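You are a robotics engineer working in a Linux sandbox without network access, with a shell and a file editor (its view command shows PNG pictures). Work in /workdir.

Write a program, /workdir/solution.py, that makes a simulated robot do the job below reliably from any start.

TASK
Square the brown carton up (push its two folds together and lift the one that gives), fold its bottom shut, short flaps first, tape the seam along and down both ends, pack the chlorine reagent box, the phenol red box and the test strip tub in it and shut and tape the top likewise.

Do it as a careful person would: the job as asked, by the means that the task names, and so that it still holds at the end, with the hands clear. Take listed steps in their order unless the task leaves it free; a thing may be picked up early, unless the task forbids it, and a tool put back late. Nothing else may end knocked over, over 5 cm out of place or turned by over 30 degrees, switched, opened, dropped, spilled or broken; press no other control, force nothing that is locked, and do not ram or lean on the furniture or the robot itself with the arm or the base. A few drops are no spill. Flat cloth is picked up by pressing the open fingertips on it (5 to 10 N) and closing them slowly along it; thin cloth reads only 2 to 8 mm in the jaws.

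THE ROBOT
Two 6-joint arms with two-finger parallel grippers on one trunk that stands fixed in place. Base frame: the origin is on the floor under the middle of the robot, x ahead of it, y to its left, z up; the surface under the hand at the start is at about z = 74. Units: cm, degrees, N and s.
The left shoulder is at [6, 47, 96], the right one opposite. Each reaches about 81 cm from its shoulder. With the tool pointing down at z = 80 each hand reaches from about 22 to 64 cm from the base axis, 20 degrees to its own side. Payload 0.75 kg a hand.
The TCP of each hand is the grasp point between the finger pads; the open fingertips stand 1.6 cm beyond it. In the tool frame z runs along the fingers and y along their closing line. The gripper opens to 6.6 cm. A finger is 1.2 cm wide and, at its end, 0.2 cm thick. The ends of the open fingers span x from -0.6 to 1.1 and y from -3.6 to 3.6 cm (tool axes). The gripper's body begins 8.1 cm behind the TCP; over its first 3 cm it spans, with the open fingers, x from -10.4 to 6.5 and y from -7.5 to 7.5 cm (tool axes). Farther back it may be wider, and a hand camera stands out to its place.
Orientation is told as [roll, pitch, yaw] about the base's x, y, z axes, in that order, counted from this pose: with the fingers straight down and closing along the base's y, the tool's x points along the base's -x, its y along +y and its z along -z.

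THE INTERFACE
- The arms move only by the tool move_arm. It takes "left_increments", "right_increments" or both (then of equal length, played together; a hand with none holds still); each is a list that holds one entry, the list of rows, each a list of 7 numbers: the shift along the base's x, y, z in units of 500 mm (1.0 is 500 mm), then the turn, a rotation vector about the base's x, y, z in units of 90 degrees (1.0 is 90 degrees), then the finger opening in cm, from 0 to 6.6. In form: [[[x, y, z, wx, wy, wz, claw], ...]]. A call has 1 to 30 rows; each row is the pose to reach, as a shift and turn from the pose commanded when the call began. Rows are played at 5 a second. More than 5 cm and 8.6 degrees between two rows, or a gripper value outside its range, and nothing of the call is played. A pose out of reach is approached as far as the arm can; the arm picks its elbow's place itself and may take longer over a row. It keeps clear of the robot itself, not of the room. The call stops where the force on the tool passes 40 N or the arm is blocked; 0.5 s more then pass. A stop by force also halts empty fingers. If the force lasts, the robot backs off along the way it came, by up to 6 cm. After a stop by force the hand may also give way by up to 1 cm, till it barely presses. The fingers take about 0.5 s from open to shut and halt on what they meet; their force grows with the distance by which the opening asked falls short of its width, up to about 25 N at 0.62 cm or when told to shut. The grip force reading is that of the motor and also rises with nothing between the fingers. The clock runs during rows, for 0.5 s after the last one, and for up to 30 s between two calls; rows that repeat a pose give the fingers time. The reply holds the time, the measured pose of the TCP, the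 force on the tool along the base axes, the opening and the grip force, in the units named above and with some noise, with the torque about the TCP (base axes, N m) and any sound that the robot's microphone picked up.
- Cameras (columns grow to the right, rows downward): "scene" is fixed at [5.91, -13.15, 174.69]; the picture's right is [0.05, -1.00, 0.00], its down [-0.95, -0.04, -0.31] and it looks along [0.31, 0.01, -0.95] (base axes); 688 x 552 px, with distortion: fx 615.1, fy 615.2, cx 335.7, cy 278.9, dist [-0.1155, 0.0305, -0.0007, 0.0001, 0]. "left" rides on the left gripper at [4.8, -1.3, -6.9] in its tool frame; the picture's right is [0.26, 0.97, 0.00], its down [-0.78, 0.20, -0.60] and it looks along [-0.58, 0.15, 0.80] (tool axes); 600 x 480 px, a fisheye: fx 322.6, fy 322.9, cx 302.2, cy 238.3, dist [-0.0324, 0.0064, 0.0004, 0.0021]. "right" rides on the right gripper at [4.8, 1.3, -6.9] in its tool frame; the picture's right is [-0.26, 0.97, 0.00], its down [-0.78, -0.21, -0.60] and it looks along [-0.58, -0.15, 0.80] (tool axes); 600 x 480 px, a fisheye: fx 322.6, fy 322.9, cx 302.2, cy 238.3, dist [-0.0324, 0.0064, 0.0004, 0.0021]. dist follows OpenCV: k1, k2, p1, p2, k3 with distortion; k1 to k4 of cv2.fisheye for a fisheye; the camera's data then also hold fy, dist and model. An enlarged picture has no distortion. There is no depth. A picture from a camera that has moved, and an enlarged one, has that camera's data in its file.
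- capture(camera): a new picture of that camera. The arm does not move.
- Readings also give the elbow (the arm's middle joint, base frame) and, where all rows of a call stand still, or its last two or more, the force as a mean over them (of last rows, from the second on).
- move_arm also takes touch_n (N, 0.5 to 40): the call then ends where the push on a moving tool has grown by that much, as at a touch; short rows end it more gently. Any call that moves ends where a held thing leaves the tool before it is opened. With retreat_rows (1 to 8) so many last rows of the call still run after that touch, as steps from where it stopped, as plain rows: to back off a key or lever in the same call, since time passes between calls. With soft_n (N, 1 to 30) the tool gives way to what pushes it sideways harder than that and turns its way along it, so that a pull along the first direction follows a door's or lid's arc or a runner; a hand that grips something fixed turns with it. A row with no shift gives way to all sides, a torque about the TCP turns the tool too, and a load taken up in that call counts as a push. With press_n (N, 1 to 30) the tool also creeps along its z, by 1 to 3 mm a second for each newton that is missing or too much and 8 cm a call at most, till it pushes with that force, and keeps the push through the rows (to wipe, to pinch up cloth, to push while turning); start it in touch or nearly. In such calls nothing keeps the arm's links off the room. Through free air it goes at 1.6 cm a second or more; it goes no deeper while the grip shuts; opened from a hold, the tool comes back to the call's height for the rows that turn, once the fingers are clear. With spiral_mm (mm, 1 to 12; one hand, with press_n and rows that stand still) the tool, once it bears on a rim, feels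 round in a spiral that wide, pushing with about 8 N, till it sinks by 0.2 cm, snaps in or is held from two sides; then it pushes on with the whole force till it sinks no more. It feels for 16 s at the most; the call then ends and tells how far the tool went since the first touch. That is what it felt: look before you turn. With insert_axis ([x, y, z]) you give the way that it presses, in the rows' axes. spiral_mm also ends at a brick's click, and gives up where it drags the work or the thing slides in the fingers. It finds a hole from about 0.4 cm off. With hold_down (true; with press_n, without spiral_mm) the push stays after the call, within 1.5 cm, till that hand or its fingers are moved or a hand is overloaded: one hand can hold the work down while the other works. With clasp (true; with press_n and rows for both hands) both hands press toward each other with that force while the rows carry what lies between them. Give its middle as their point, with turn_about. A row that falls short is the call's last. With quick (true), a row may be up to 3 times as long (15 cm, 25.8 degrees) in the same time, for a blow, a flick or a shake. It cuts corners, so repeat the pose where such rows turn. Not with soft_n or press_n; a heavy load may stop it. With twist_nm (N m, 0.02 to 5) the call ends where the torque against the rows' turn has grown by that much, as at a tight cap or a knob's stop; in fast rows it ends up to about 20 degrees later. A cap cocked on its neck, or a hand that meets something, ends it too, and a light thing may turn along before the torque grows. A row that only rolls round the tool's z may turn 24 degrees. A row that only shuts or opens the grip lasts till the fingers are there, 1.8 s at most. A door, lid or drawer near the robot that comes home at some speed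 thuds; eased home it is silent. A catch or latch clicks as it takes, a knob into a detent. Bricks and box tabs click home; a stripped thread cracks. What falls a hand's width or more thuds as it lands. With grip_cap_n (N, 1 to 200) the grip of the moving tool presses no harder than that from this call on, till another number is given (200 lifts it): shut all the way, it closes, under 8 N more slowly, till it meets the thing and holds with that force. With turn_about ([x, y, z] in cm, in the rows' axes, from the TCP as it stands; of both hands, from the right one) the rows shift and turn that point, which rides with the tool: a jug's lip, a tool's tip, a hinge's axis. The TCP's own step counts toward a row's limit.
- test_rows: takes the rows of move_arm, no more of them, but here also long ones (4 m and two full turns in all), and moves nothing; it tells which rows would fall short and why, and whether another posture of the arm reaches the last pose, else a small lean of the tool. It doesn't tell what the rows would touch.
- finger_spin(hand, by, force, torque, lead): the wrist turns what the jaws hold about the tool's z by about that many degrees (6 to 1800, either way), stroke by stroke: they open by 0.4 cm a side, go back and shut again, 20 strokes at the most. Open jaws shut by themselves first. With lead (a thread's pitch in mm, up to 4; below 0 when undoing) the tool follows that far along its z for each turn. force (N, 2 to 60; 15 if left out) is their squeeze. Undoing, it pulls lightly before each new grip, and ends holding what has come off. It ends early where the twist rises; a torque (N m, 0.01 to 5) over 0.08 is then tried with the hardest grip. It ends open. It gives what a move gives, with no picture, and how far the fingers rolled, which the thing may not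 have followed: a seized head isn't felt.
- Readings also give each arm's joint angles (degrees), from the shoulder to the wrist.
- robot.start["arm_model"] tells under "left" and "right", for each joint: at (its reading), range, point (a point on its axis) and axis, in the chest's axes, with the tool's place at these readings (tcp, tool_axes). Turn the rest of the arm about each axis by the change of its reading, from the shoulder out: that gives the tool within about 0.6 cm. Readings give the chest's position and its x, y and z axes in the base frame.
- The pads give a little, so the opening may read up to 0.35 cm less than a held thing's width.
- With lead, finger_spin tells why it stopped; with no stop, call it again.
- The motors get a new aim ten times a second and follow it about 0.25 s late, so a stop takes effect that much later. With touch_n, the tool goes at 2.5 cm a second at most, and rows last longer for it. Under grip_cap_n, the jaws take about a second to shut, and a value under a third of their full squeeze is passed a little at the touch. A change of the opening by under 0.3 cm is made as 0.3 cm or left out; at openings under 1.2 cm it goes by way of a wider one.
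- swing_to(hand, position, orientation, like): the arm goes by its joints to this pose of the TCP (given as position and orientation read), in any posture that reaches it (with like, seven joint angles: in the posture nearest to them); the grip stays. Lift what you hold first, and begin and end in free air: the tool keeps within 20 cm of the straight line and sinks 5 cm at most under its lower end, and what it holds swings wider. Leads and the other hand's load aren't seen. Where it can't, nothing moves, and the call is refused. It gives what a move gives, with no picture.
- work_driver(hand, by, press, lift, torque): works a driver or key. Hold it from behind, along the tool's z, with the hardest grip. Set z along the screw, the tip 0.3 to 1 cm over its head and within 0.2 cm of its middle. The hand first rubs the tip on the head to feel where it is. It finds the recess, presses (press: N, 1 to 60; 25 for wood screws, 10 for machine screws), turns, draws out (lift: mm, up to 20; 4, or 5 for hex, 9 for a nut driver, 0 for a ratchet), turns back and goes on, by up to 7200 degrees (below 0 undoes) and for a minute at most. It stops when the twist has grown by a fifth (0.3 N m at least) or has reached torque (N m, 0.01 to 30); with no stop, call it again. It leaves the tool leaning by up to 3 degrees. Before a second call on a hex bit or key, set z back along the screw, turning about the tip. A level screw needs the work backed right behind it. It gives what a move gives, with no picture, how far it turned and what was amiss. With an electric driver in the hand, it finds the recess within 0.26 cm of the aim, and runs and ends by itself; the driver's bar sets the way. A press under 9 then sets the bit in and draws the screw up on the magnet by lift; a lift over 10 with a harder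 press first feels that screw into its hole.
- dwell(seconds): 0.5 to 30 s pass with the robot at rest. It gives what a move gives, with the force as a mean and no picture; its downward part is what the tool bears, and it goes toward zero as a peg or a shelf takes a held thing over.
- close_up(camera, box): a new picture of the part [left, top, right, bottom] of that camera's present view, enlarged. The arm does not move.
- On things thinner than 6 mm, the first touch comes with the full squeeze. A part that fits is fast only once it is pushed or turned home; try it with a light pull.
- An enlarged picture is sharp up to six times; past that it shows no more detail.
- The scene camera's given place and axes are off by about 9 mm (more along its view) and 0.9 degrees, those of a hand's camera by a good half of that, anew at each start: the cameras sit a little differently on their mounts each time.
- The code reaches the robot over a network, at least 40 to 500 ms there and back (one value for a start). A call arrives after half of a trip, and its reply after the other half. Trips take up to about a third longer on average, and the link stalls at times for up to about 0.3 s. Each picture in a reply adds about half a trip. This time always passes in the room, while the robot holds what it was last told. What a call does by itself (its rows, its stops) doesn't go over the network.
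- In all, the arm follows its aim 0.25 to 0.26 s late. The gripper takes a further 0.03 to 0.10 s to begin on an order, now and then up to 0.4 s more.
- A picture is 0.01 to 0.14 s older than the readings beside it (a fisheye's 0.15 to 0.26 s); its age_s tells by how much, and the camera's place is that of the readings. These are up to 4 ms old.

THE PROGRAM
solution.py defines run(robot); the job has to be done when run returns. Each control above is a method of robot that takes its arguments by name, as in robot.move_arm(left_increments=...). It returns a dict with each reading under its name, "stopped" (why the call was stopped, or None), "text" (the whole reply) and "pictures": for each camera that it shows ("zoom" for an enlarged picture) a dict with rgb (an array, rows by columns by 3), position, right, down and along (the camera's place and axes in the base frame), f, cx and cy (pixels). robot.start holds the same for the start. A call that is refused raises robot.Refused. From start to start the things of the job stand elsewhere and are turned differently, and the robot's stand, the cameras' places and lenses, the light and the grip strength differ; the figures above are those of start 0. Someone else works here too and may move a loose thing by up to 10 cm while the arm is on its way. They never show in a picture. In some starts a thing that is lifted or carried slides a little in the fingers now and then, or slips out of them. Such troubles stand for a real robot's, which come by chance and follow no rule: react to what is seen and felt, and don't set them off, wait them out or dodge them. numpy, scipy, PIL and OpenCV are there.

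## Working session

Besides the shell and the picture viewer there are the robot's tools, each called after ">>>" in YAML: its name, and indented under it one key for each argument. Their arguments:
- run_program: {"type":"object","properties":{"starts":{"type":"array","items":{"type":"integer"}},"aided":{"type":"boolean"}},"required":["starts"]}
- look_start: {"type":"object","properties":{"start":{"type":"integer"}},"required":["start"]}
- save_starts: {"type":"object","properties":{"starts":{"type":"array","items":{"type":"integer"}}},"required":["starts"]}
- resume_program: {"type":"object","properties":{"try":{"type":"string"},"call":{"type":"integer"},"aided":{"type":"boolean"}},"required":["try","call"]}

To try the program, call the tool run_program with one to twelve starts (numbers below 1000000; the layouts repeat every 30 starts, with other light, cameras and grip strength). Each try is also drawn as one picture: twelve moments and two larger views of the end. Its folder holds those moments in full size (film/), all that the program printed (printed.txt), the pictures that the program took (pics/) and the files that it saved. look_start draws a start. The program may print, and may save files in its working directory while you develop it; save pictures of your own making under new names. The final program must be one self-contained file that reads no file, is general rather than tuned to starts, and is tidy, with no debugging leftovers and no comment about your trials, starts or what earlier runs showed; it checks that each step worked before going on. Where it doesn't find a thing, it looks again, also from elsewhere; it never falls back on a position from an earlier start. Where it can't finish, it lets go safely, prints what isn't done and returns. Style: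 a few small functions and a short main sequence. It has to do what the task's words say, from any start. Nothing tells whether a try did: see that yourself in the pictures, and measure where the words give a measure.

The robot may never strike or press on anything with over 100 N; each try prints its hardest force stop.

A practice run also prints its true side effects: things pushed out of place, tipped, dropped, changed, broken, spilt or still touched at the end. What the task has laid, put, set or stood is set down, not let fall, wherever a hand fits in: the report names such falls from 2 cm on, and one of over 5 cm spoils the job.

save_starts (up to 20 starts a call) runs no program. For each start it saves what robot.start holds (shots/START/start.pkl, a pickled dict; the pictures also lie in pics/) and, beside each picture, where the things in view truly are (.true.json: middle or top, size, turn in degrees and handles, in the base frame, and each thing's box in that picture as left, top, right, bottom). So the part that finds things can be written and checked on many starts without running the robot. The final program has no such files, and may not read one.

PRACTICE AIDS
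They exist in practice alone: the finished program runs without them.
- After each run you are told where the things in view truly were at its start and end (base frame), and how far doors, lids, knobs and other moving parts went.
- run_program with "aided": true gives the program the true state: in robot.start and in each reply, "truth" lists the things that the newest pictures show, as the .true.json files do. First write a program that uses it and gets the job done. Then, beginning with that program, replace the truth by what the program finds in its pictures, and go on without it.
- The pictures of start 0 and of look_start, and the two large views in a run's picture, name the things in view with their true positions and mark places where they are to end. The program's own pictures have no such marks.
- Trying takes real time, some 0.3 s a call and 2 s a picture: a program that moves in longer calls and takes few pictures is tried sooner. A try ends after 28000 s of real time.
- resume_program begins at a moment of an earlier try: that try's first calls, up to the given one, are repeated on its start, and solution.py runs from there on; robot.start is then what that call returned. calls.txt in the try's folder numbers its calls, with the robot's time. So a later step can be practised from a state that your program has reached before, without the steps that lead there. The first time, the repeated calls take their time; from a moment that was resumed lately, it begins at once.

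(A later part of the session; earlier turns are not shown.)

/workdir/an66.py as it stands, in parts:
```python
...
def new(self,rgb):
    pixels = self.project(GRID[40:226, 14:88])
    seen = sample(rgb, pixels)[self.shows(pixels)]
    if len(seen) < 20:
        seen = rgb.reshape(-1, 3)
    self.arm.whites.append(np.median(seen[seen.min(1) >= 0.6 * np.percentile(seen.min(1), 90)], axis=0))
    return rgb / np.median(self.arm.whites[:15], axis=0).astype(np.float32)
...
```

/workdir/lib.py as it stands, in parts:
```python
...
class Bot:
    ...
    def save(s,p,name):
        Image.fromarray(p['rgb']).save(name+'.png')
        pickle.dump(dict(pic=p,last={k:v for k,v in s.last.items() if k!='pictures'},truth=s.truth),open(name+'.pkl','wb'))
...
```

>>> run_program:
  starts: [1000,1001,1002,1003,1004,1005,1006,1007,1008,1009]
  aided: false

```text
start 1000: the program ran to its end; ended at 1406 s after 711 calls; force stops 0; side effects: none; picture: runs/138_start1000/film.png
truly, at the start (base frame, cm): brown carton middle [37.4, -16.8, 74.2], turned -74.0 degrees; chlorine reagent box middle [41.1, 5.3, 75.7], turned -152.0 degrees; brown carton inside top [33.1, -18.0, 81.8], turned -74.0 degrees; phenol red box middle [46.9, 21.6, 75.5], turned 42.0 degrees; test strip tub middle [53.6, 12.4, 76.2], turned -175.0 degrees; brown carton left wall middle [36.4, -13.4, 74.8], turned to 2.0 degrees (shut 90.0, open 0.0); brown carton left bottom flap middle [28.3, -15.7, 74.8], turned to 0.0 degrees (shut 90.0, open 0.0); brown carton front bottom flap middle [28.8, -19.2, 74.2], turned to 0.0 degrees (shut 90.0, open 0.0); brown carton back wall middle [41.5, -31.3, 75.1], turned to 178.0 degrees (shut 90.0, open 0.0); brown carton back bottom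 flap middle [32.9, -33.7, 75.1], turned to 0.0 degrees (shut 90.0, open 0.0); brown carton left top flap middle [44.6, -11.1, 74.8], turned to 0.0 degrees (shut 90.0, open 0.0); brown carton front top flap middle [46.0, -14.4, 74.2], turned to 0.0 degrees (shut 90.0, open 0.0); brown carton back top flap middle [50.0, -28.8, 75.1], turned to 0.0 degrees (shut 90.0, open 0.0); brown carton right wall middle [42.4, -34.7, 74.4], turned to 2.0 degrees (shut 90.0, open 0.0); brown carton right bottom flap middle [34.2, -36.9, 74.4], turned to -0.0 degrees (shut 90.0, open 0.0); brown carton right top flap middle [50.6, -32.3, 74.4], turned to -0.0 degrees (shut 90.0, open 0.0)
truly, at the end (base frame, cm): brown carton middle [37.4, 1.5, 79.2], turned -11.0 degrees; brown carton back top flap middle [35.2, -9.9, 84.3], turned to 90.2 degrees (shut 90.0, open 0.0); brown carton back wall middle [34.4, -13.6, 79.2], turned to 90.3 degrees (shut 90.0, open 0.0); brown carton right top flap middle [43.1, -7.5, 83.9], turned to 90.0 degrees (shut 90.0, open 0.0); brown carton left top flap middle [28.7, -4.6, 83.9], turned to 90.0 degrees (shut 90.0, open 0.0); brown carton front top flap middle [36.6, -2.3, 84.3], turned to 90.3 degrees (shut 90.0, open 0.0); brown carton right wall middle [46.9, -8.3, 79.2], turned to 89.7 degrees (shut 90.0, open 0.0); brown carton left wall middle [24.9, -3.9, 79.2], turned to 89.7 degrees (shut 90.0, open 0.0)
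truly, parts that move: brown carton left wall turns from 90 (shut) to 0 (open) degrees: 2 at the start, 2 to 128.5 on the way, 89.7 at the end; brown carton left bottom flap turns from 90 (shut) to 0 (open) degrees: 0 at the start, 0 to 144.9 on the way, 89.7 at the end; brown carton front bottom flap turns from 90 (shut) to 0 (open) degrees: 0 at the start, -1.5 to 90.3 on the way, 90 at the end; brown carton back wall turns from 90 (shut) to 0 (open) degrees: 178 at the start, 51.5 to 178 on the way, 90.3 at the end; brown carton back bottom flap turns from 90 (shut) to 0 (open) degrees: 0 at the start, -0.8 to 90.3 on the way, 90 at the end; brown carton left top flap turns from 90 (shut) to 0 (open) degrees: 0 at the start, 0 to 145.5 on the way, 90 at the end; brown carton front top flap turns from 90 (shut) to 0 (open) degrees: 0 at the start, -4.3 to 90.3 on the way, 90.3 at the end; brown carton back top flap turns from 90 (shut) to 0 (open) degrees: 0 at the start, -2.4 to 90.4 on the way, 90.2 at the end

start 1001: the program ran to its end; ended at 1976 s after 939 calls; force stops 0; side effects: none; picture: runs/138_start1001/film.png
truly, at the start (base frame, cm): brown carton middle [46.5, -11.4, 74.2], turned -99.0 degrees; chlorine reagent box middle [50.7, 29.5, 75.7], turned -168.0 degrees; brown carton inside top [42.1, -10.7, 81.8], turned -99.0 degrees; phenol red box middle [29.4, 19.3, 75.5], turned 36.0 degrees; test strip tub middle [39.5, 11.3, 76.2], turned -99.0 degrees; brown carton front bottom flap middle [37.7, -10.0, 74.2], turned to 0.0 degrees (shut 90.0, open 0.0); brown carton left bottom flap middle [38.7, -6.6, 74.8], turned to 0.0 degrees (shut 90.0, open 0.0); brown carton left wall middle [47.0, -7.9, 74.8], turned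 to 2.0 degrees (shut 90.0, open 0.0); brown carton back bottom flap middle [35.4, -24.8, 75.1], turned to 0.0 degrees (shut 90.0, open 0.0); brown carton back wall middle [44.2, -26.2, 75.1], turned to 178.0 degrees (shut 90.0, open 0.0); brown carton left top flap middle [55.4, -9.2, 74.8], turned to 0.0 degrees (shut 90.0, open 0.0); brown carton front top flap middle [55.3, -12.8, 74.2], turned to 0.0 degrees (shut 90.0, open 0.0); brown carton back top flap middle [53.0, -27.6, 75.1], turned to 0.0 degrees (shut 90.0, open 0.0); leaflet middle [75.7, -16.7, 87.3], turned -89.0 degrees; blue tape gun middle [51.7, -50.9, 76.9], turned -3.0 degrees
truly, at the end (base frame, cm): brown carton middle [37.1, 0.9, 79.2], turned -11.0 degrees; brown carton back top flap middle [35.0, -10.4, 84.3], turned to 90.2 degrees (shut 90.0, open 0.0); brown carton back wall middle [34.2, -14.2, 79.2], turned to 90.2 degrees (shut 90.0, open 0.0); brown carton right top flap middle [42.9, -8.0, 83.9], turned to 90.0 degrees (shut 90.0, open 0.0); brown carton left top flap middle [28.4, -5.2, 83.9], turned to 90.1 degrees (shut 90.0, open 0.0); brown carton front top flap middle [36.4, -2.8, 84.3], turned to 90.3 degrees (shut 90.0, open 0.0); brown carton right wall middle [46.7, -8.8, 79.2], turned to 89.8 degrees (shut 90.0, open 0.0); brown carton left wall middle [24.7, -4.5, 79.2], turned to 89.8 degrees (shut 90.0, open 0.0); blue tape gun middle [51.2, -50.1, 76.9], turned 6.0 degrees
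truly, parts that move: brown carton front bottom flap turns from 90 (shut) to 0 (open) degrees: 0 at the start, -1.1 to 90.3 on the way, 90 at the end; brown carton left bottom flap turns from 90 (shut) to 0 (open) degrees: 0 at the start, 0 to 145.5 on the way, 89.7 at the end; brown carton left wall turns from 90 (shut) to 0 (open) degrees: 2 at the start, 2 to 133.6 on the way, 89.8 at the end; brown carton back bottom flap turns from 90 (shut) to 0 (open) degrees: 0 at the start, -1.2 to 90.3 on the way, 90 at the end; brown carton back wall turns from 90 (shut) to 0 (open) degrees: 178 at the start, 46.4 to 178 on the way, 90.2 at the end; brown carton left top flap turns from 90 (shut) to 0 (open) degrees: 0 at the start, -0.1 to 145.7 on the way, 90.1 at the end; brown carton front top flap turns from 90 (shut) to 0 (open) degrees: 0 at the start, -5.1 to 90.3 on the way, 90.3 at the end; brown carton back top flap turns from 90 (shut) to 0 (open) degrees: 0 at the start, -3.6 to 90.4 on the way, 90.2 at the end

start 1002: the program ran to its end; ended at 1468 s after 723 calls; force stops 0; side effects: none; picture: runs/138_start1002/film.png
truly, at the start (base frame, cm): brown carton middle [36.0, -4.1, 74.2], turned -78.0 degrees; chlorine reagent box middle [42.6, 20.5, 75.7], turned -34.0 degrees; brown carton inside top [31.6, -5.0, 81.8], turned -78.0 degrees; phenol red box middle [31.6, 26.9, 75.5], turned 141.0 degrees; test strip tub middle [55.7, 16.3, 76.2], turned -112.0 degrees; brown carton left bottom flap middle [26.9, -2.5, 74.8], turned to 0.0 degrees (shut 90.0, open 0.0); brown carton front bottom flap middle [27.3, -6.0, 74.2], turned to 0.0 degrees (shut 90.0, open 0.0); brown carton left wall middle [35.2, -0.7, 74.8],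 turned to 2.0 degrees (shut 90.0, open 0.0); brown carton back bottom flap middle [30.5, -20.6, 75.1], turned to 0.0 degrees (shut 90.0, open 0.0); brown carton back wall middle [39.2, -18.7, 75.1], turned to 178.0 degrees (shut 90.0, open 0.0); brown carton left top flap middle [43.5, 1.1, 74.8], turned to 0.0 degrees (shut 90.0, open 0.0); brown carton front top flap middle [44.7, -2.2, 74.2], turned to 0.0 degrees (shut 90.0, open 0.0); brown carton right bottom flap middle [31.6, -24.0, 74.4], turned to -0.0 degrees (shut 90.0, open 0.0); brown carton right wall middle [39.9, -22.2, 74.4], turned to 2.0 degrees (shut 90.0, open 0.0); brown carton back top flap middle [47.9, -16.8, 75.1], turned to 0.0 degrees (shut 90.0, open 0.0); brown carton right top flap middle [48.2, -20.4, 74.4], turned to -0.0 degrees (shut 90.0, open 0.0)
truly, at the end (base frame, cm): brown carton middle [38.7, 1.7, 79.2], turned -12.0 degrees; brown carton back top flap middle [36.3, -9.6, 84.3], turned to 90.2 degrees (shut 90.0, open 0.0); brown carton back wall middle [35.5, -13.3, 79.2], turned to 90.0 degrees (shut 90.0, open 0.0); brown carton right top flap middle [44.3, -7.3, 83.9], turned to 90.0 degrees (shut 90.0, open 0.0); brown carton left top flap middle [29.9, -4.3, 83.9], turned to 90.0 degrees (shut 90.0, open 0.0); brown carton front top flap middle [38.0, -2.0, 84.3], turned to 90.3 degrees (shut 90.0, open 0.0); brown carton right wall middle [48.1, -8.1, 79.2], turned to 90.0 degrees (shut 90.0, open 0.0); blue tape gun middle [38.4, -50.4, 76.9], turned 3.0 degrees; brown carton left wall middle [26.2, -3.5, 79.2], turned to 90.0 degrees (shut 90.0, open 0.0)
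truly, parts that move: brown carton left bottom flap turns from 90 (shut) to 0 (open) degrees: 0 at the start, 0 to 145.1 on the way, 89.7 at the end; brown carton front bottom flap turns from 90 (shut) to 0 (open) degrees: 0 at the start, -1.5 to 90.3 on the way, 90 at the end; brown carton left wall turns from 90 (shut) to 0 (open) degrees: 2 at the start, 2 to 129.4 on the way, 90 at the end; brown carton back bottom flap turns from 90 (shut) to 0 (open) degrees: 0 at the start, -1.4 to 90.4 on the way, 90 at the end; brown carton back wall turns from 90 (shut) to 0 (open) degrees: 178 at the start, 50.6 to 178 on the way, 90 at the end; brown carton left top flap turns from 90 (shut) to 0 (open) degrees: 0 at the start, 0 to 145.8 on the way, 90 at the end; brown carton front top flap turns from 90 (shut) to 0 (open) degrees: 0 at the start, -7 to 90.4 on the way, 90.3 at the end; brown carton right bottom flap turns from 90 (shut) to 0 (open) degrees: -0 at the start, -0 to 144.8 on the way, 89.7 at the end

start 1003: the program ran to its end; ended at 1503 s after 728 calls; force stops 0; side effects: none; picture: runs/138_start1003/film.png
truly, at the start (base frame, cm): brown carton middle [40.1, -20.3, 74.2], turned -109.0 degrees; chlorine reagent box middle [36.3, 9.6, 75.7], turned 173.0 degrees; brown carton inside top [35.8, -18.8, 81.8], turned -109.0 degrees; phenol red box middle [33.8, 27.4, 75.5], turned 100.0 degrees; test strip tub middle [57.9, 5.2, 76.2], turned 112.0 degrees; brown carton left wall middle [41.2, -17.0, 74.8], turned to 2.0 degrees (shut 90.0, open 0.0); brown carton left bottom flap middle [33.1, -14.2, 74.8], turned to 0.0 degrees (shut 90.0, open 0.0); brown carton front bottom flap middle [31.7, -17.4, 74.2], turned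 to 0.0 degrees (shut 90.0, open 0.0); brown carton back wall middle [35.2, -34.5, 75.1], turned to 178.0 degrees (shut 90.0, open 0.0); brown carton back bottom flap middle [26.8, -31.6, 75.1], turned to 0.0 degrees (shut 90.0, open 0.0); brown carton left top flap middle [49.2, -19.7, 74.8], turned to 0.0 degrees (shut 90.0, open 0.0); brown carton front top flap middle [48.5, -23.1, 74.2], turned to 0.0 degrees (shut 90.0, open 0.0); brown carton back top flap middle [43.7, -37.3, 75.1], turned to 0.0 degrees (shut 90.0, open 0.0)
truly, at the end (base frame, cm): brown carton middle [38.6, 1.6, 79.2], turned -14.0 degrees; brown carton back top flap middle [35.8, -9.6, 84.3], turned to 90.2 degrees (shut 90.0, open 0.0); brown carton back wall middle [34.9, -13.3, 79.2], turned to 89.8 degrees (shut 90.0, open 0.0); brown carton right top flap middle [43.9, -7.6, 83.9], turned to 90.0 degrees (shut 90.0, open 0.0); brown carton left top flap middle [29.6, -4.1, 83.9], turned to 90.0 degrees (shut 90.0, open 0.0); brown carton front top flap middle [37.7, -2.1, 84.3], turned to 90.3 degrees (shut 90.0, open 0.0); brown carton right wall middle [47.6, -8.6, 79.2], turned to 90.2 degrees (shut 90.0, open 0.0); brown carton left wall middle [25.9, -3.2, 79.2], turned to 90.2 degrees (shut 90.0, open 0.0)
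truly, parts that move: brown carton left wall turns from 90 (shut) to 0 (open) degrees: 2 at the start, 2 to 135 on the way, 90.2 at the end; brown carton left bottom flap turns from 90 (shut) to 0 (open) degrees: 0 at the start, 0 to 144.9 on the way, 89.7 at the end; brown carton front bottom flap turns from 90 (shut) to 0 (open) degrees: 0 at the start, -1.9 to 90.3 on the way, 90 at the end; brown carton back wall turns from 90 (shut) to 0 (open) degrees: 178 at the start, 45 to 178 on the way, 89.8 at the end; brown carton back bottom flap turns from 90 (shut) to 0 (open) degrees: 0 at the start, -1.4 to 90.3 on the way, 90 at the end; brown carton left top flap turns from 90 (shut) to 0 (open) degrees: 0 at the start, 0 to 145.6 on the way, 90 at the end; brown carton front top flap turns from 90 (shut) to 0 (open) degrees: 0 at the start, -4.8 to 90.3 on the way, 90.3 at the end; brown carton back top flap turns from 90 (shut) to 0 (open) degrees: 0 at the start, -1.6 to 90.5 on the way, 90.2 at the end

start 1004: the program ran to its end; ended at 1548 s after 742 calls; force stops 0; side effects: none; picture: runs/138_start1004/film.png
truly, at the start (base frame, cm): chlorine reagent box middle [32.5, 12.6, 75.7], turned -179.0 degrees; brown carton inside top [39.2, -5.5, 81.8], turned -107.0 degrees; phenol red box middle [39.8, 25.5, 75.5], turned -44.0 degrees; test strip tub middle [57.7, 12.3, 76.2], turned -83.0 degrees; brown carton back wall middle [39.0, -21.2, 75.1], turned to 178.0 degrees (shut 90.0, open 0.0); brown carton back bottom flap middle [30.6, -18.5, 75.1], turned to 0.0 degrees (shut 90.0, open 0.0); brown carton front bottom flap middle [35.0, -4.2, 74.2], turned to 0.0 degrees (shut 90.0, open 0.0); brown carton left wall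 middle [44.5, -3.5, 74.8], turned to 2.0 degrees (shut 90.0, open 0.0); brown carton back top flap middle [47.5, -23.8, 75.1], turned to 0.0 degrees (shut 90.0, open 0.0); brown carton left bottom flap middle [36.4, -1.0, 74.8], turned to 0.0 degrees (shut 90.0, open 0.0); brown carton front top flap middle [52.0, -9.5, 74.2], turned to 0.0 degrees (shut 90.0, open 0.0); brown carton left top flap middle [52.6, -6.0, 74.8], turned to 0.0 degrees (shut 90.0, open 0.0); leaflet middle [76.0, -17.1, 87.3], turned -90.0 degrees; blue tape gun middle [41.3, -53.6, 76.9], turned 8.0 degrees
truly, at the end (base frame, cm): brown carton middle [37.8, 1.8, 79.2], turned -13.0 degrees; brown carton back top flap middle [35.1, -9.5, 84.3], turned to 90.2 degrees (shut 90.0, open 0.0); brown carton back wall middle [34.2, -13.2, 79.2], turned to 89.7 degrees (shut 90.0, open 0.0); brown carton right top flap middle [43.2, -7.3, 83.9], turned to 90.0 degrees (shut 90.0, open 0.0); brown carton left top flap middle [28.8, -4.1, 83.9], turned to 90.1 degrees (shut 90.0, open 0.0); brown carton front top flap middle [37.0, -2.0, 84.3], turned to 90.3 degrees (shut 90.0, open 0.0); brown carton right wall middle [46.9, -8.2, 79.2], turned to 90.3 degrees (shut 90.0, open 0.0); brown carton left wall middle [25.1, -3.2, 79.2], turned to 90.3 degrees (shut 90.0, open 0.0); blue tape gun middle [40.6, -53.5, 76.9], turned 8.0 degrees
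truly, parts that move: brown carton back wall turns from 90 (shut) to 0 (open) degrees: 178 at the start, 45 to 178 on the way, 89.7 at the end; brown carton back bottom flap turns from 90 (shut) to 0 (open) degrees: 0 at the start, -0.6 to 90.3 on the way, 90 at the end; brown carton front bottom flap turns from 90 (shut) to 0 (open) degrees: 0 at the start, -1.7 to 90.3 on the way, 90 at the end; brown carton left wall turns from 90 (shut) to 0 (open) degrees: 2 at the start, 2 to 135 on the way, 90.3 at the end; brown carton back top flap turns from 90 (shut) to 0 (open) degrees: 0 at the start, -2.6 to 90.4 on the way, 90.2 at the end; brown carton left bottom flap turns from 90 (shut) to 0 (open) degrees: 0 at the start, 0 to 144.8 on the way, 89.7 at the end; brown carton front top flap turns from 90 (shut) to 0 (open) degrees: 0 at the start, -6 to 90.3 on the way, 90.3 at the end; brown carton left top flap turns from 90 (shut) to 0 (open) degrees: 0 at the start, 0 to 145.9 on the way, 90.1 at the end

start 1005: the program ran to its end; ended at 1899 s after 908 calls; force stops 3, the hardest at 55 N; side effects: test ph box was dropped, not set down; phenol red box was let fall 13 cm into its place; picture: runs/138_start1005/film.png
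truly, at the start (base frame, cm): brown carton middle [37.3, -6.5, 74.2], turned -109.0 degrees; chlorine reagent box middle [28.1, 12.5, 75.7], turned 30.0 degrees; brown carton inside top [33.1, -5.1, 81.8], turned -109.0 degrees; phenol red box middle [33.2, 27.9, 75.5], turned -90.0 degrees; test strip tub middle [53.1, 13.7, 76.2], turned 9.0 degrees; brown carton back wall middle [32.5, -20.7, 75.1], turned to 178.0 degrees (shut 90.0, open 0.0); brown carton back bottom flap middle [24.1, -17.8, 75.1], turned to 0.0 degrees (shut 90.0, open 0.0); brown carton left wall middle [38.4, -3.2, 74.8], turned to 2.0 degrees (shut 90.0, open 0.0); brown carton front bottom flap middle [28.9, -3.6, 74.2], turned to 0.0 degrees (shut 90.0, open 0.0); brown carton back top flap middle [40.9, -23.5, 75.1], turned to 0.0 degrees (shut 90.0, open 0.0); brown carton left bottom flap middle [30.4, -0.4, 74.8], turned to 0.0 degrees (shut 90.0, open 0.0); brown carton front top flap middle [45.7, -9.3, 74.2], turned to 0.0 degrees (shut 90.0, open 0.0); brown carton left top flap middle [46.5, -5.9, 74.8], turned to 0.0 degrees (shut 90.0, open 0.0); leaflet middle [72.1, -12.2, 87.3], turned -90.0 degrees
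truly, at the end (base frame, cm): brown carton middle [35.9, -10.0, 79.2], turned -180.0 degrees; chlorine reagent box middle [32.9, -2.8, 76.4], turned 89.0 degrees; brown carton inside top [35.8, -2.3, 74.8], turned -180.0 degrees; phenol red box middle [23.2, 17.3, 75.5], turned 5.0 degrees; test strip tub middle [55.3, 26.0, 76.2], turned 13.0 degrees; brown carton front top flap middle [35.9, -10.0, 88.1], turned to -0.5 degrees (shut 90.0, open 0.0); brown carton back top flap middle [35.9, 5.3, 88.1], turned to 1.0 degrees (shut 90.0, open 0.0); brown carton right top flap middle [24.7, -2.4, 87.7], turned to 0.0 degrees (shut 90.0, open 0.0); brown carton back wall middle [35.9, 5.4, 79.2], turned to 89.5 degrees (shut 90.0, open 0.0); brown carton left top flap middle [47.1, -2.2, 87.7], turned to -0.0 degrees (shut 90.0, open 0.0); brown carton right wall middle [24.7, -2.4, 79.2], turned to 90.5 degrees (shut 90.0, open 0.0); blue tape gun middle [48.9, -47.9, 76.9], turned 21.0 degrees; brown carton front bottom flap middle [35.8, -6.2, 74.2], turned to 90.3 degrees (shut 90.0, open 0.0); brown carton back bottom flap middle [35.9, 1.6, 74.2], turned to 90.3 degrees (shut 90.0, open 0.0); brown carton left wall middle [47.1, -2.2, 79.2], turned to 90.5 degrees (shut 90.0, open 0.0)
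truly, parts that move: brown carton back wall turns from 90 (shut) to 0 (open) degrees: 178 at the start, 47.4 to 178 on the way, 89.5 at the end; brown carton back bottom flap turns from 90 (shut) to 0 (open) degrees: 0 at the start, -0.9 to 90.4 on the way, 90.3 at the end; brown carton left wall turns from 90 (shut) to 0 (open) degrees: 2 at the start, 2 to 132.6 on the way, 90.5 at the end; brown carton front bottom flap turns from 90 (shut) to 0 (open) degrees: 0 at the start, -1.9 to 90.4 on the way, 90.3 at the end; brown carton back top flap turns from 90 (shut) to 0 (open) degrees: 0 at the start, -1.2 to 3.6 on the way, 1 at the end; brown carton left bottom flap turns from 90 (shut) to 0 (open) degrees: 0 at the start, 0 to 145.3 on the way, 90 at the end; brown carton front top flap turns from 90 (shut) to 0 (open) degrees: 0 at the start, -5.4 to 4.1 on the way, -0.5 at the end; brown carton left top flap turns from 90 (shut) to 0 (open) degrees: 0 at the start, 0 to 0 on the way, -0 at the end
Stopped, because the phenol red box was moved. Not done: pack the phenol red box; pack the test strip tub; fold the short top flaps; fold the long top flaps; tape the top

start 1006: the program ran to its end; ended at 1429 s after 752 calls; force stops 0; side effects: none; picture: runs/138_start1006/film.png
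truly, at the start (base frame, cm): brown carton middle [37.3, -7.2, 74.2], turned -77.0 degrees; chlorine reagent box middle [32.0, 14.1, 75.7], turned -41.0 degrees; brown carton inside top [32.9, -8.2, 81.8], turned -77.0 degrees; phenol red box middle [43.4, 23.1, 75.5], turned -164.0 degrees; test strip tub middle [60.3, 2.5, 76.2], turned -67.0 degrees; brown carton front bottom flap middle [28.6, -9.2, 74.2], turned to 0.0 degrees (shut 90.0, open 0.0); brown carton left bottom flap middle [28.2, -5.7, 74.8], turned to 0.0 degrees (shut 90.0, open 0.0); brown carton left wall middle [36.5, -3.8, 74.8], turned to 2.0 degrees (shut 90.0, open 0.0); brown carton back bottom flap middle [32.0, -23.8, 75.1], turned to 0.0 degrees (shut 90.0, open 0.0); brown carton back wall middle [40.6, -21.8, 75.1], turned to 178.0 degrees (shut 90.0, open 0.0); brown carton right bottom flap middle [33.1, -27.2, 74.4], turned to -0.0 degrees (shut 90.0, open 0.0); brown carton right wall middle [41.4, -25.3, 74.4], turned to 2.0 degrees (shut 90.0, open 0.0); brown carton left top flap middle [44.7, -1.9, 74.8], turned to 0.0 degrees (shut 90.0, open 0.0); brown carton front top flap middle [45.9, -5.2, 74.2], turned to 0.0 degrees (shut 90.0, open 0.0); brown carton back top flap middle [49.3, -19.8, 75.1], turned to 0.0 degrees (shut 90.0, open 0.0); brown carton right top flap middle [49.7, -23.4, 74.4], turned to -0.0 degrees (shut 90.0, open 0.0)
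truly, at the end (base frame, cm): brown carton middle [39.5, 1.5, 79.2], turned -16.0 degrees; brown carton back top flap middle [36.2, -9.6, 84.3], turned to 90.2 degrees (shut 90.0, open 0.0); brown carton back wall middle [35.2, -13.2, 79.2], turned to 89.7 degrees (shut 90.0, open 0.0); brown carton right top flap middle [44.4, -7.8, 83.9], turned to 90.0 degrees (shut 90.0, open 0.0); brown carton left top flap middle [30.2, -3.9, 83.9], turned to 90.0 degrees (shut 90.0, open 0.0); brown carton front top flap middle [38.4, -2.1, 84.3], turned to 90.3 degrees (shut 90.0, open 0.0); brown carton right wall middle [48.1, -8.9, 79.2], turned to 90.3 degrees (shut 90.0, open 0.0); brown carton back bottom flap middle [36.2, -9.6, 74.2], turned to 90.0 degrees (shut 90.0, open 0.0); brown carton left wall middle [26.5, -2.8, 79.2], turned to 90.3 degrees (shut 90.0, open 0.0); blue tape gun middle [42.8, -50.6, 76.9], turned 3.0 degrees
truly, parts that move: brown carton front bottom flap turns from 90 (shut) to 0 (open) degrees: 0 at the start, -1.6 to 90.3 on the way, 90 at the end; brown carton left bottom flap turns from 90 (shut) to 0 (open) degrees: 0 at the start, 0 to 145.2 on the way, 89.7 at the end; brown carton left wall turns from 90 (shut) to 0 (open) degrees: 2 at the start, 2 to 128.4 on the way, 90.3 at the end; brown carton back bottom flap turns from 90 (shut) to 0 (open) degrees: 0 at the start, -1.5 to 90.3 on the way, 90 at the end; brown carton back wall turns from 90 (shut) to 0 (open) degrees: 178 at the start, 51.6 to 178 on the way, 89.7 at the end; brown carton right bottom flap turns from 90 (shut) to 0 (open) degrees: -0 at the start, -0 to 144.4 on the way, 89.7 at the end; brown carton right wall turns from 90 (shut) to 0 (open) degrees: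 2 at the start, 2 to 128.4 on the way, 90.3 at the end; brown carton left top flap turns from 90 (shut) to 0 (open) degrees: 0 at the start, 0 to 145.5 on the way, 90 at the end

start 1007: the program ran to its end; ended at 1662 s after 745 calls; force stops 0; side effects: none; picture: runs/138_start1007/film.png
truly, at the start (base frame, cm): brown carton middle [38.5, -28.6, 74.2], turned -81.0 degrees; chlorine reagent box middle [35.7, -7.3, 75.7], turned 54.0 degrees; brown carton inside top [34.1, -29.3, 81.8], turned -81.0 degrees; phenol red box middle [45.6, 16.6, 75.5], turned 179.0 degrees; test strip tub middle [54.4, -8.5, 76.2], turned -118.0 degrees; brown carton back wall middle [40.8, -43.4, 75.1], turned to 178.0 degrees (shut 90.0, open 0.0); brown carton back top flap middle [49.6, -42.1, 75.1], turned to 0.0 degrees (shut 90.0, open 0.0); brown carton left bottom flap middle [29.6, -26.4, 74.8], turned to 0.0 degrees (shut 90.0, open 0.0); brown carton left wall middle [38.0, -25.1, 74.8], turned to 2.0 degrees (shut 90.0, open 0.0); brown carton back bottom flap middle [32.0, -44.8, 75.1], turned to 0.0 degrees (shut 90.0, open 0.0); brown carton front top flap middle [47.3, -27.2, 74.2], turned to 0.0 degrees (shut 90.0, open 0.0); brown carton left top flap middle [46.4, -23.8, 74.8], turned to 0.0 degrees (shut 90.0, open 0.0); brown carton front bottom flap middle [29.7, -30.0, 74.2], turned to 0.0 degrees (shut 90.0, open 0.0); blue tape gun middle [43.6, -65.8, 76.9], turned 3.0 degrees; leaflet middle [75.6, -29.6, 87.3], turned -89.0 degrees
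truly, at the end (base frame, cm): brown carton middle [39.2, 0.6, 79.2], turned -11.0 degrees; brown carton back top flap middle [37.0, -10.7, 84.4], turned to 90.2 degrees (shut 90.0, open 0.0); brown carton back wall middle [36.3, -14.5, 79.4], turned to 90.3 degrees (shut 90.0, open 0.0); brown carton right top flap middle [45.0, -8.3, 84.0], turned to 90.0 degrees (shut 90.0, open 0.0); brown carton left top flap middle [30.5, -5.5, 84.0], turned to 90.0 degrees (shut 90.0, open 0.0); brown carton front top flap middle [38.4, -3.1, 84.3], turned to 90.3 degrees (shut 90.0, open 0.0); brown carton right wall middle [48.7, -9.1, 79.3], turned to 89.7 degrees (shut 90.0, open 0.0); brown carton left wall middle [26.8, -4.9, 79.3], turned to 89.7 degrees (shut 90.0, open 0.0)
truly, parts that move: brown carton back wall turns from 90 (shut) to 0 (open) degrees: 178 at the start, 46.2 to 178 on the way, 90.3 at the end; brown carton back top flap turns from 90 (shut) to 0 (open) degrees: 0 at the start, -2.7 to 90.3 on the way, 90.2 at the end; brown carton left bottom flap turns from 90 (shut) to 0 (open) degrees: 0 at the start, 0 to 145.5 on the way, 89.7 at the end; brown carton left wall turns from 90 (shut) to 0 (open) degrees: 2 at the start, 2 to 133.8 on the way, 89.7 at the end; brown carton back bottom flap turns from 90 (shut) to 0 (open) degrees: 0 at the start, -1.4 to 90.3 on the way, 89.5 at the end; brown carton front top flap turns from 90 (shut) to 0 (open) degrees: 0 at the start, -4.8 to 90.3 on the way, 90.3 at the end; brown carton left top flap turns from 90 (shut) to 0 (open) degrees: 0 at the start, 0 to 145.8 on the way, 90 at the end; brown carton front bottom flap turns from 90 (shut) to 0 (open) degrees: 0 at the start, -1.4 to 90.3 on the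 way, 89.5 at the end

start 1008: the program ran to its end; ended at 1725 s after 792 calls; force stops 0; side effects: none; picture: runs/138_start1008/film.png
truly, at the start (base frame, cm): brown carton middle [35.5, -17.2, 74.2], turned -63.0 degrees; chlorine reagent box middle [29.9, 6.2, 75.7], turned 131.0 degrees; brown carton inside top [31.5, -19.2, 81.8], turned -63.0 degrees; phenol red box middle [46.3, 6.0, 75.5], turned -92.0 degrees; test strip tub middle [40.5, 24.5, 76.2], turned 51.0 degrees; brown carton left wall middle [33.9, -14.1, 74.8], turned to 2.0 degrees (shut 90.0, open 0.0); brown carton left bottom flap middle [26.3, -17.9, 74.8], turned to 0.0 degrees (shut 90.0, open 0.0); brown carton front bottom flap middle [27.6, -21.2, 74.2], turned to 0.0 degrees (shut 90.0, open 0.0); brown carton back wall middle [42.2, -30.6, 75.1], turned to 178.0 degrees (shut 90.0, open 0.0); brown carton left top flap middle [41.5, -10.3, 74.8], turned to 0.0 degrees (shut 90.0, open 0.0); brown carton front top flap middle [43.5, -13.2, 74.2], turned to 0.0 degrees (shut 90.0, open 0.0); brown carton back bottom flap middle [34.3, -34.6, 75.1], turned to 0.0 degrees (shut 90.0, open 0.0); brown carton back top flap middle [50.2, -26.6, 75.1], turned to 0.0 degrees (shut 90.0, open 0.0); leaflet middle [75.5, -26.6, 87.3], turned -89.0 degrees
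truly, at the end (base frame, cm): brown carton middle [37.6, 1.2, 79.2], turned -14.0 degrees; brown carton back top flap middle [34.9, -10.1, 84.3], turned to 90.2 degrees (shut 90.0, open 0.0); brown carton back wall middle [34.0, -13.8, 79.2], turned to 90.3 degrees (shut 90.0, open 0.0); brown carton right top flap middle [42.9, -8.1, 83.9], turned to 90.0 degrees (shut 90.0, open 0.0); brown carton left top flap middle [28.6, -4.6, 83.9], turned to 90.1 degrees (shut 90.0, open 0.0); brown carton front top flap middle [36.7, -2.6, 84.3], turned to 90.3 degrees (shut 90.0, open 0.0); brown carton right wall middle [46.6, -9.0, 79.2], turned to 89.7 degrees (shut 90.0, open 0.0); brown carton left wall middle [24.9, -3.7, 79.2], turned to 89.7 degrees (shut 90.0, open 0.0)
truly, parts that move: brown carton left wall turns from 90 (shut) to 0 (open) degrees: 2 at the start, 2 to 128.1 on the way, 89.7 at the end; brown carton left bottom flap turns from 90 (shut) to 0 (open) degrees: 0 at the start, 0 to 145.4 on the way, 89.7 at the end; brown carton front bottom flap turns from 90 (shut) to 0 (open) degrees: 0 at the start, -1.8 to 90.3 on the way, 90 at the end; brown carton back wall turns from 90 (shut) to 0 (open) degrees: 178 at the start, 51.9 to 178 on the way, 90.3 at the end; brown carton left top flap turns from 90 (shut) to 0 (open) degrees: 0 at the start, 0 to 145.9 on the way, 90.1 at the end; brown carton front top flap turns from 90 (shut) to 0 (open) degrees: 0 at the start, -5.8 to 90.3 on the way, 90.3 at the end; brown carton back bottom flap turns from 90 (shut) to 0 (open) degrees: 0 at the start, -1.4 to 90.3 on the way, 90 at the end; brown carton back top flap turns from 90 (shut) to 0 (open) degrees: 0 at the start, -2.3 to 90.4 on the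 way, 90.2 at the end

start 1009: the program ran to its end; ended at 1536 s after 828 calls; force stops 0; side effects: none; picture: runs/138_start1009/film.png
truly, at the start (base frame, cm): brown carton middle [30.9, -15.2, 74.2], turned -105.0 degrees; chlorine reagent box middle [48.4, 1.9, 75.7], turned -136.0 degrees; brown carton inside top [26.6, -14.1, 81.8], turned -105.0 degrees; phenol red box middle [39.3, 21.8, 75.5], turned -87.0 degrees; test strip tub middle [30.8, 8.1, 76.2], turned -159.0 degrees; brown carton back top flap middle [35.6, -32.0, 75.1], turned to 0.0 degrees (shut 90.0, open 0.0); brown carton back wall middle [27.0, -29.7, 75.1], turned to 178.0 degrees (shut 90.0, open 0.0); brown carton front top flap middle [39.5, -17.6, 74.2], turned to 0.0 degrees (shut 90.0, open 0.0); brown carton left top flap middle [40.0, -14.1, 74.8], turned to 0.0 degrees (shut 90.0, open 0.0); brown carton left wall middle [31.8, -11.9, 74.8], turned to 2.0 degrees (shut 90.0, open 0.0); brown carton back bottom flap middle [18.5, -27.4, 75.1], turned to 0.0 degrees (shut 90.0, open 0.0); brown carton front bottom flap middle [22.3, -12.9, 74.2], turned to 0.0 degrees (shut 90.0, open 0.0); brown carton left bottom flap middle [23.6, -9.7, 74.8], turned to 0.0 degrees (shut 90.0, open 0.0); leaflet middle [68.9, -24.2, 87.3], turned -90.0 degrees
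truly, at the end (base frame, cm): brown carton middle [38.2, 1.5, 79.2], turned -13.0 degrees; brown carton back top flap middle [35.7, -9.8, 84.3], turned to 90.2 degrees (shut 90.0, open 0.0); brown carton back wall middle [34.8, -13.5, 79.3], turned to 90.5 degrees (shut 90.0, open 0.0); brown carton right top flap middle [43.7, -7.6, 83.9], turned to 90.0 degrees (shut 90.0, open 0.0); brown carton left top flap middle [29.3, -4.3, 83.9], turned to 90.0 degrees (shut 90.0, open 0.0); brown carton front top flap middle [37.3, -2.2, 84.3], turned to 90.3 degrees (shut 90.0, open 0.0); brown carton right wall middle [47.4, -8.5, 79.2], turned to 89.5 degrees (shut 90.0, open 0.0); brown carton left wall middle [25.6, -3.5, 79.2], turned to 89.5 degrees (shut 90.0, open 0.0); leaflet middle [68.9, -24.2, 87.3], turned -90.0 degrees
truly, parts that move: brown carton back top flap turns from 90 (shut) to 0 (open) degrees: 0 at the start, -1.6 to 90.3 on the way, 90.2 at the end; brown carton back wall turns from 90 (shut) to 0 (open) degrees: 178 at the start, 50.8 to 178 on the way, 90.5 at the end; brown carton front top flap turns from 90 (shut) to 0 (open) degrees: 0 at the start, -2.5 to 90.3 on the way, 90.3 at the end; brown carton left top flap turns from 90 (shut) to 0 (open) degrees: 0 at the start, 0 to 145.3 on the way, 90 at the end; brown carton left wall turns from 90 (shut) to 0 (open) degrees: 2 at the start, 2 to 129.2 on the way, 89.5 at the end; brown carton back bottom flap turns from 90 (shut) to 0 (open) degrees: 0 at the start, -1.4 to 90.3 on the way, 89.9 at the end; brown carton front bottom flap turns from 90 (shut) to 0 (open) degrees: 0 at the start, -1.4 to 90.3 on the way, 89.9 at the end; brown carton left bottom flap turns from 90 (shut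) to 0 (open) degrees: 0 at the start, 0 to 141.2 on the way, 89.7 at the end
```

```bash
cd /workdir && ls runs/138_start1005 runs/138_start1005/film && ls runs/138_start1005/pics | wc -l && sed -n 1,5p runs/138_start1005/calls.txt | cut -c1-250 && grep -n -i -E 'stop' runs/138_start1005/calls.txt | cut -c1-300
```

```text
runs/138_start1005:
calls.txt
film
film.png
pics
printed.txt
solution.py

runs/138_start1005/film:
00_0s.png
01_58s.png
02_115s.png
03_170s.png
04_269s.png
05_416s.png
06_647s.png
07_864s.png
08_1073s.png
09_1253s.png
10_1544s.png
11_1899s.png
590
1 4.0 s move_arm
2 5.9 s move_arm
3 6.4 s capture
4 8.8 s move_arm
5 9.2 s capture
```

View /workdir/runs/138_start1005/film.png

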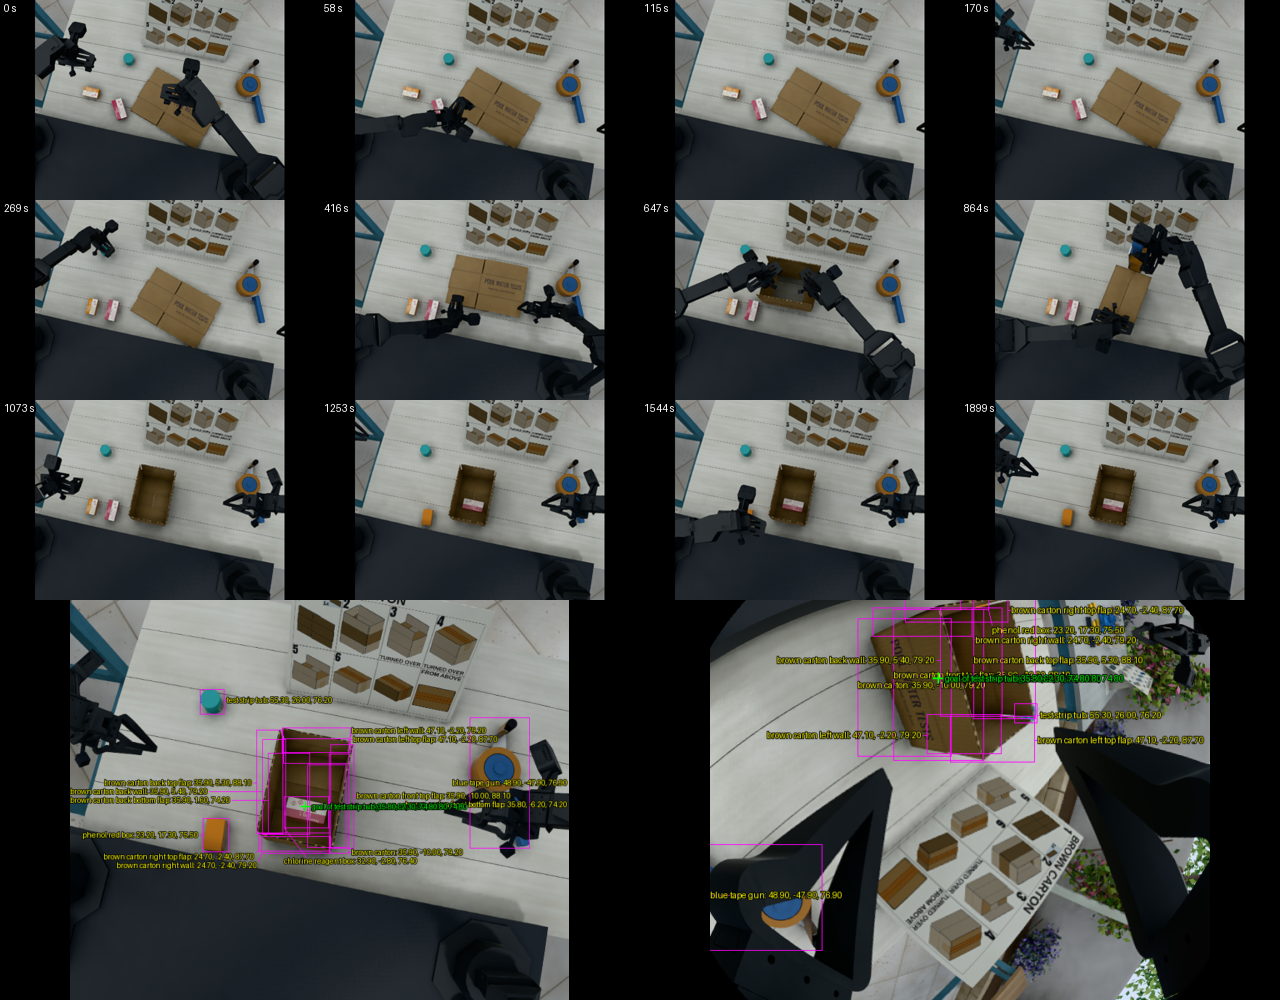

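```bash
cd /workdir && awk '$2>1060 && $2<1330' runs/138_start1005/calls.txt | tr '\n' ';' | sed 's/ s move_arm/m/g; s/ s capture/C/g' | fold -w 220; ls runs/138_start1005/pics | sed -n '1,8p'; ls runs/138_start1005/pics | grep png | tr '\n' ' ' | fold -w 220 | tail -16
```

```text
481 1062.0m;482 1062.5C;483 1064.3m;484 1064.7C;485 1067.5m;486 1067.9C;487 1072.7m;488 1073.1C;489 1074.8m;490 1076.3m;491 1083.3m;492 1084.4m;493 1084.9C;494 1086.9m;495 1088.3m;496 1089.6m;497 1091.6m;498 1095.3m;499 
1097.8m;500 1102.8m;501 1103.3C;502 1104.9m;503 1106.3m;504 1110.2m;505 1111.5m;506 1114.3m;507 1116.6m;508 1119.6m;509 1121.2m;510 1125.1m;511 1125.6C;512 1126.3C;513 1129.8m;514 1130.2C;515 1131.9m;516 1135.0m;517 1135
.5C;518 1136.2C;519 1139.7m;520 1140.1C;521 1143.3m;522 1143.7C;523 1146.6m;524 1147.0C;525 1150.1m;526 1150.5C;527 1153.1m;528 1153.5C;529 1158.3m;530 1158.8C;531 1160.6m;532 1161.1C;533 1163.8m;534 1164.2C;535 1169.1m;
536 1169.5C;537 1171.3m;538 1172.9m;539 1179.9m;540 1181.0m;541 1181.4C;542 1183.4m;543 1184.8m;544 1186.7m;545 1190.6m;546 1193.9m;547 1195.1m;548 1200.0m;549 1203.0m;550 1204.3m;551 1206.4m;552 1207.7m;553 1208.9m;554 
1212.8m;555 1214.0m;556 1215.5m;557 1216.0C;558 1216.6C;559 1220.1m;560 1220.5C;561 1223.7m;562 1224.1C;563 1226.4m;564 1226.8C;565 1232.0m;566 1232.5C;567 1235.7m;568 1236.1C;569 1239.3m;570 1239.7C;571 1242.3m;572 1242
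.7C;573 1247.9m;574 1248.3C;575 1250.1m;576 1250.5C;577 1253.3m;578 1253.8C;579 1258.6m;580 1259.0C;581 1262.3m;582 1264.8m;583 1265.2C;584 1267.3m;585 1268.7m;586 1270.5m;587 1272.6m;588 1273.8m;589 1275.9m;590 1277.1m;
591 1279.6m;592 1282.8m;593 1283.9m;594 1285.5m;595 1285.9C;596 1286.6C;597 1290.0m;598 1290.4C;599 1293.7m;600 1294.1C;601 1296.3m;602 1296.7C;603 1301.1m;604 1301.5C;605 1304.5m;606 1304.9C;607 1308.0m;608 1308.5C;609 
1311.2m;610 1311.6C;611 1317.0m;612 1317.4C;613 1320.5m;614 1320.9C;615 1324.2m;616 1324.6C;617 1328.5m;618 1328.9C;000_left.json
000_left.png
000_right.json
000_right.png
000_scene.json
000_scene.png
004_right.json
004_right.png
png 086_left.png 089_left.png 091_left.png 093_left.png 096_left.png 098_left.png 102_left.png 119_left.png 122_left.png 138_left.png 142_left.png 159_left.png 162_left.png 163_right.png 165_left.png 166_right.png 182_le
ft.png 183_right.png 187_left.png 188_right.png 191_left.png 192_right.png 194_left.png 195_right.png 227_left.png 228_right.png 231_left.png 232_right.png 235_left.png 236_right.png 267_left.png 268_right.png 270_left.p
ng 271_right.png 292_left.png 293_right.png 295_left.png 296_right.png 319_left.png 320_right.png 323_left.png 324_right.png 327_left.png 328_right.png 343_left.png 344_right.png 347_left.png 348_right.png 351_left.png 3
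52_right.png 363_left.png 364_right.png 367_left.png 368_right.png 370_left.png 371_right.png 381_left.png 382_right.png 384_left.png 385_right.png 396_left.png 397_right.png 400_left.png 401_right.png 403_right.png 405_
right.png 407_right.png 409_right.png 411_right.png 427_left.png 489_left.png 490_right.png 493_left.png 494_right.png 497_left.png 498_right.png 513_left.png 514_right.png 516_left.png 518_left.png 520_left.png 522_left
.png 524_left.png 526_left.png 528_left.png 530_left.png 532_left.png 534_left.png 536_left.png 538_left.png 540_left.png 543_left.png 548_left.png 556_right.png 566_left.png 567_right.png 570_left.png 573_left.png 574_r
ight.png 576_left.png 578_left.png 580_left.png 582_left.png 584_left.png 586_left.png 588_left.png 590_left.png 592_left.png 597_left.png 614_left.png 615_right.png 617_left.png 619_left.png 621_left.png 623_left.png 62
5_left.png 627_left.png 629_left.png 631_left.png 633_left.png 636_left.png 638_left.png 641_left.png 653_left.png 654_right.png 656_left.png 658_left.png 660_left.png 662_left.png 664_left.png 666_left.png 668_left.png 
670_left.png 673_left.png 675_left.png 677_left.png 679_left.png 681_left.png 683_left.png 685_left.png 687_left.png 690_left.png 692_left.png 694_left.png 696_left.png 698_left.png 700_left.png 702_left.png 704_left.png
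 706_left.png 709_left.png 711_left.png 713_left.png 715_left.png 717_left.png 719_left.png 722_left.png 735_left.png 736_right.png 738_left.png 740_left.png 742_left.png 744_left.png 746_left.png 748_left.png 751_left.p
ng 753_left.png 755_left.png 757_left.png 759_left.png 761_left.png 763_left.png 765_left.png 767_left.png 769_left.png 772_left.png 774_left.png 776_left.png 778_left.png 780_left.png 782_left.png 784_left.png 786_left.
png 789_left.png 791_left.png 793_left.png 795_left.png 797_left.png 799_left.png 801_left.png 803_left.png 805_left.png 807_left.png 809_left.png 811_left.png 813_left.png 816_left.png 828_left.png 829_right.png 831_lef
t.png 834_left.png 836_left.png 838_left.png 840_left.png 842_left.png 844_left.png 846_left.png 848_left.png 850_left.png 852_left.png 854_left.png 856_left.png 858_left.png 860_left.png 862_left.png 865_left.png 867_le
ft.png 869_left.png 871_left.png 873_left.png 875_left.png 877_left.png 880_left.png 882_left.png 884_left.png 886_left.png 888_left.png 890_left.png 892_left.png 894_left.png 896_left.png 898_left.png 900_left.png 902_l
eft.png 904_left.png 906_left.png 908_left.png 910_left.png 912_left.png 914_left.png 916_left.png 919_left.png 929_left.png 930_right.png 932_left.png 934_left.png 936_left.png 938_left.png 940_left.png 942_left.png 944
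_left.png 946_left.png 948_left.png 950_left.png 952_left.png 954_left.png 956_left.png 958_left.png 960_left.png 962_left.png 964_left.png 967_left.png 
```

```bash
cd /workdir && python3 - <<'EOF'
from PIL import Image,ImageDraw
import glob
ns=[597,617,619,621,623,625,627,629,631,633,636,638,641,656,687,722]
ims=[]
for n in ns:
    f=glob.glob(f'runs/138_start1005/pics/{n:03d}_*.png')[0]; im=Image.open(f).convert('RGB').resize((400,320)); ImageDraw.Draw(im).text((4,4),f.split('/')[-1],fill=(255,255,0)); ims.append(im)
W=Image.new('RGB',(1600,1280))
for i,im in enumerate(ims): W.paste(im,(i%4*400,i//4*320))
W.save('v/m.jpg',quality=88)
EOF
cat runs/138_start1005/pics/641_left.json | head -c 700
```

```text
{"position": [19.41, 13.47, 96.19], "right": [-0.3739, 0.927, 0.0298], "down": [0.7706, 0.2926, 0.5662], "along": [0.5162, 0.2347, -0.8237], "f": 322.6, "cx": 302.2, "cy": 238.3, "fy": 322.9, "dist": [-0.0324, 0.0064, 0.0004, 0.0021], "model": "fisheye", "age_s": 0.235}
```

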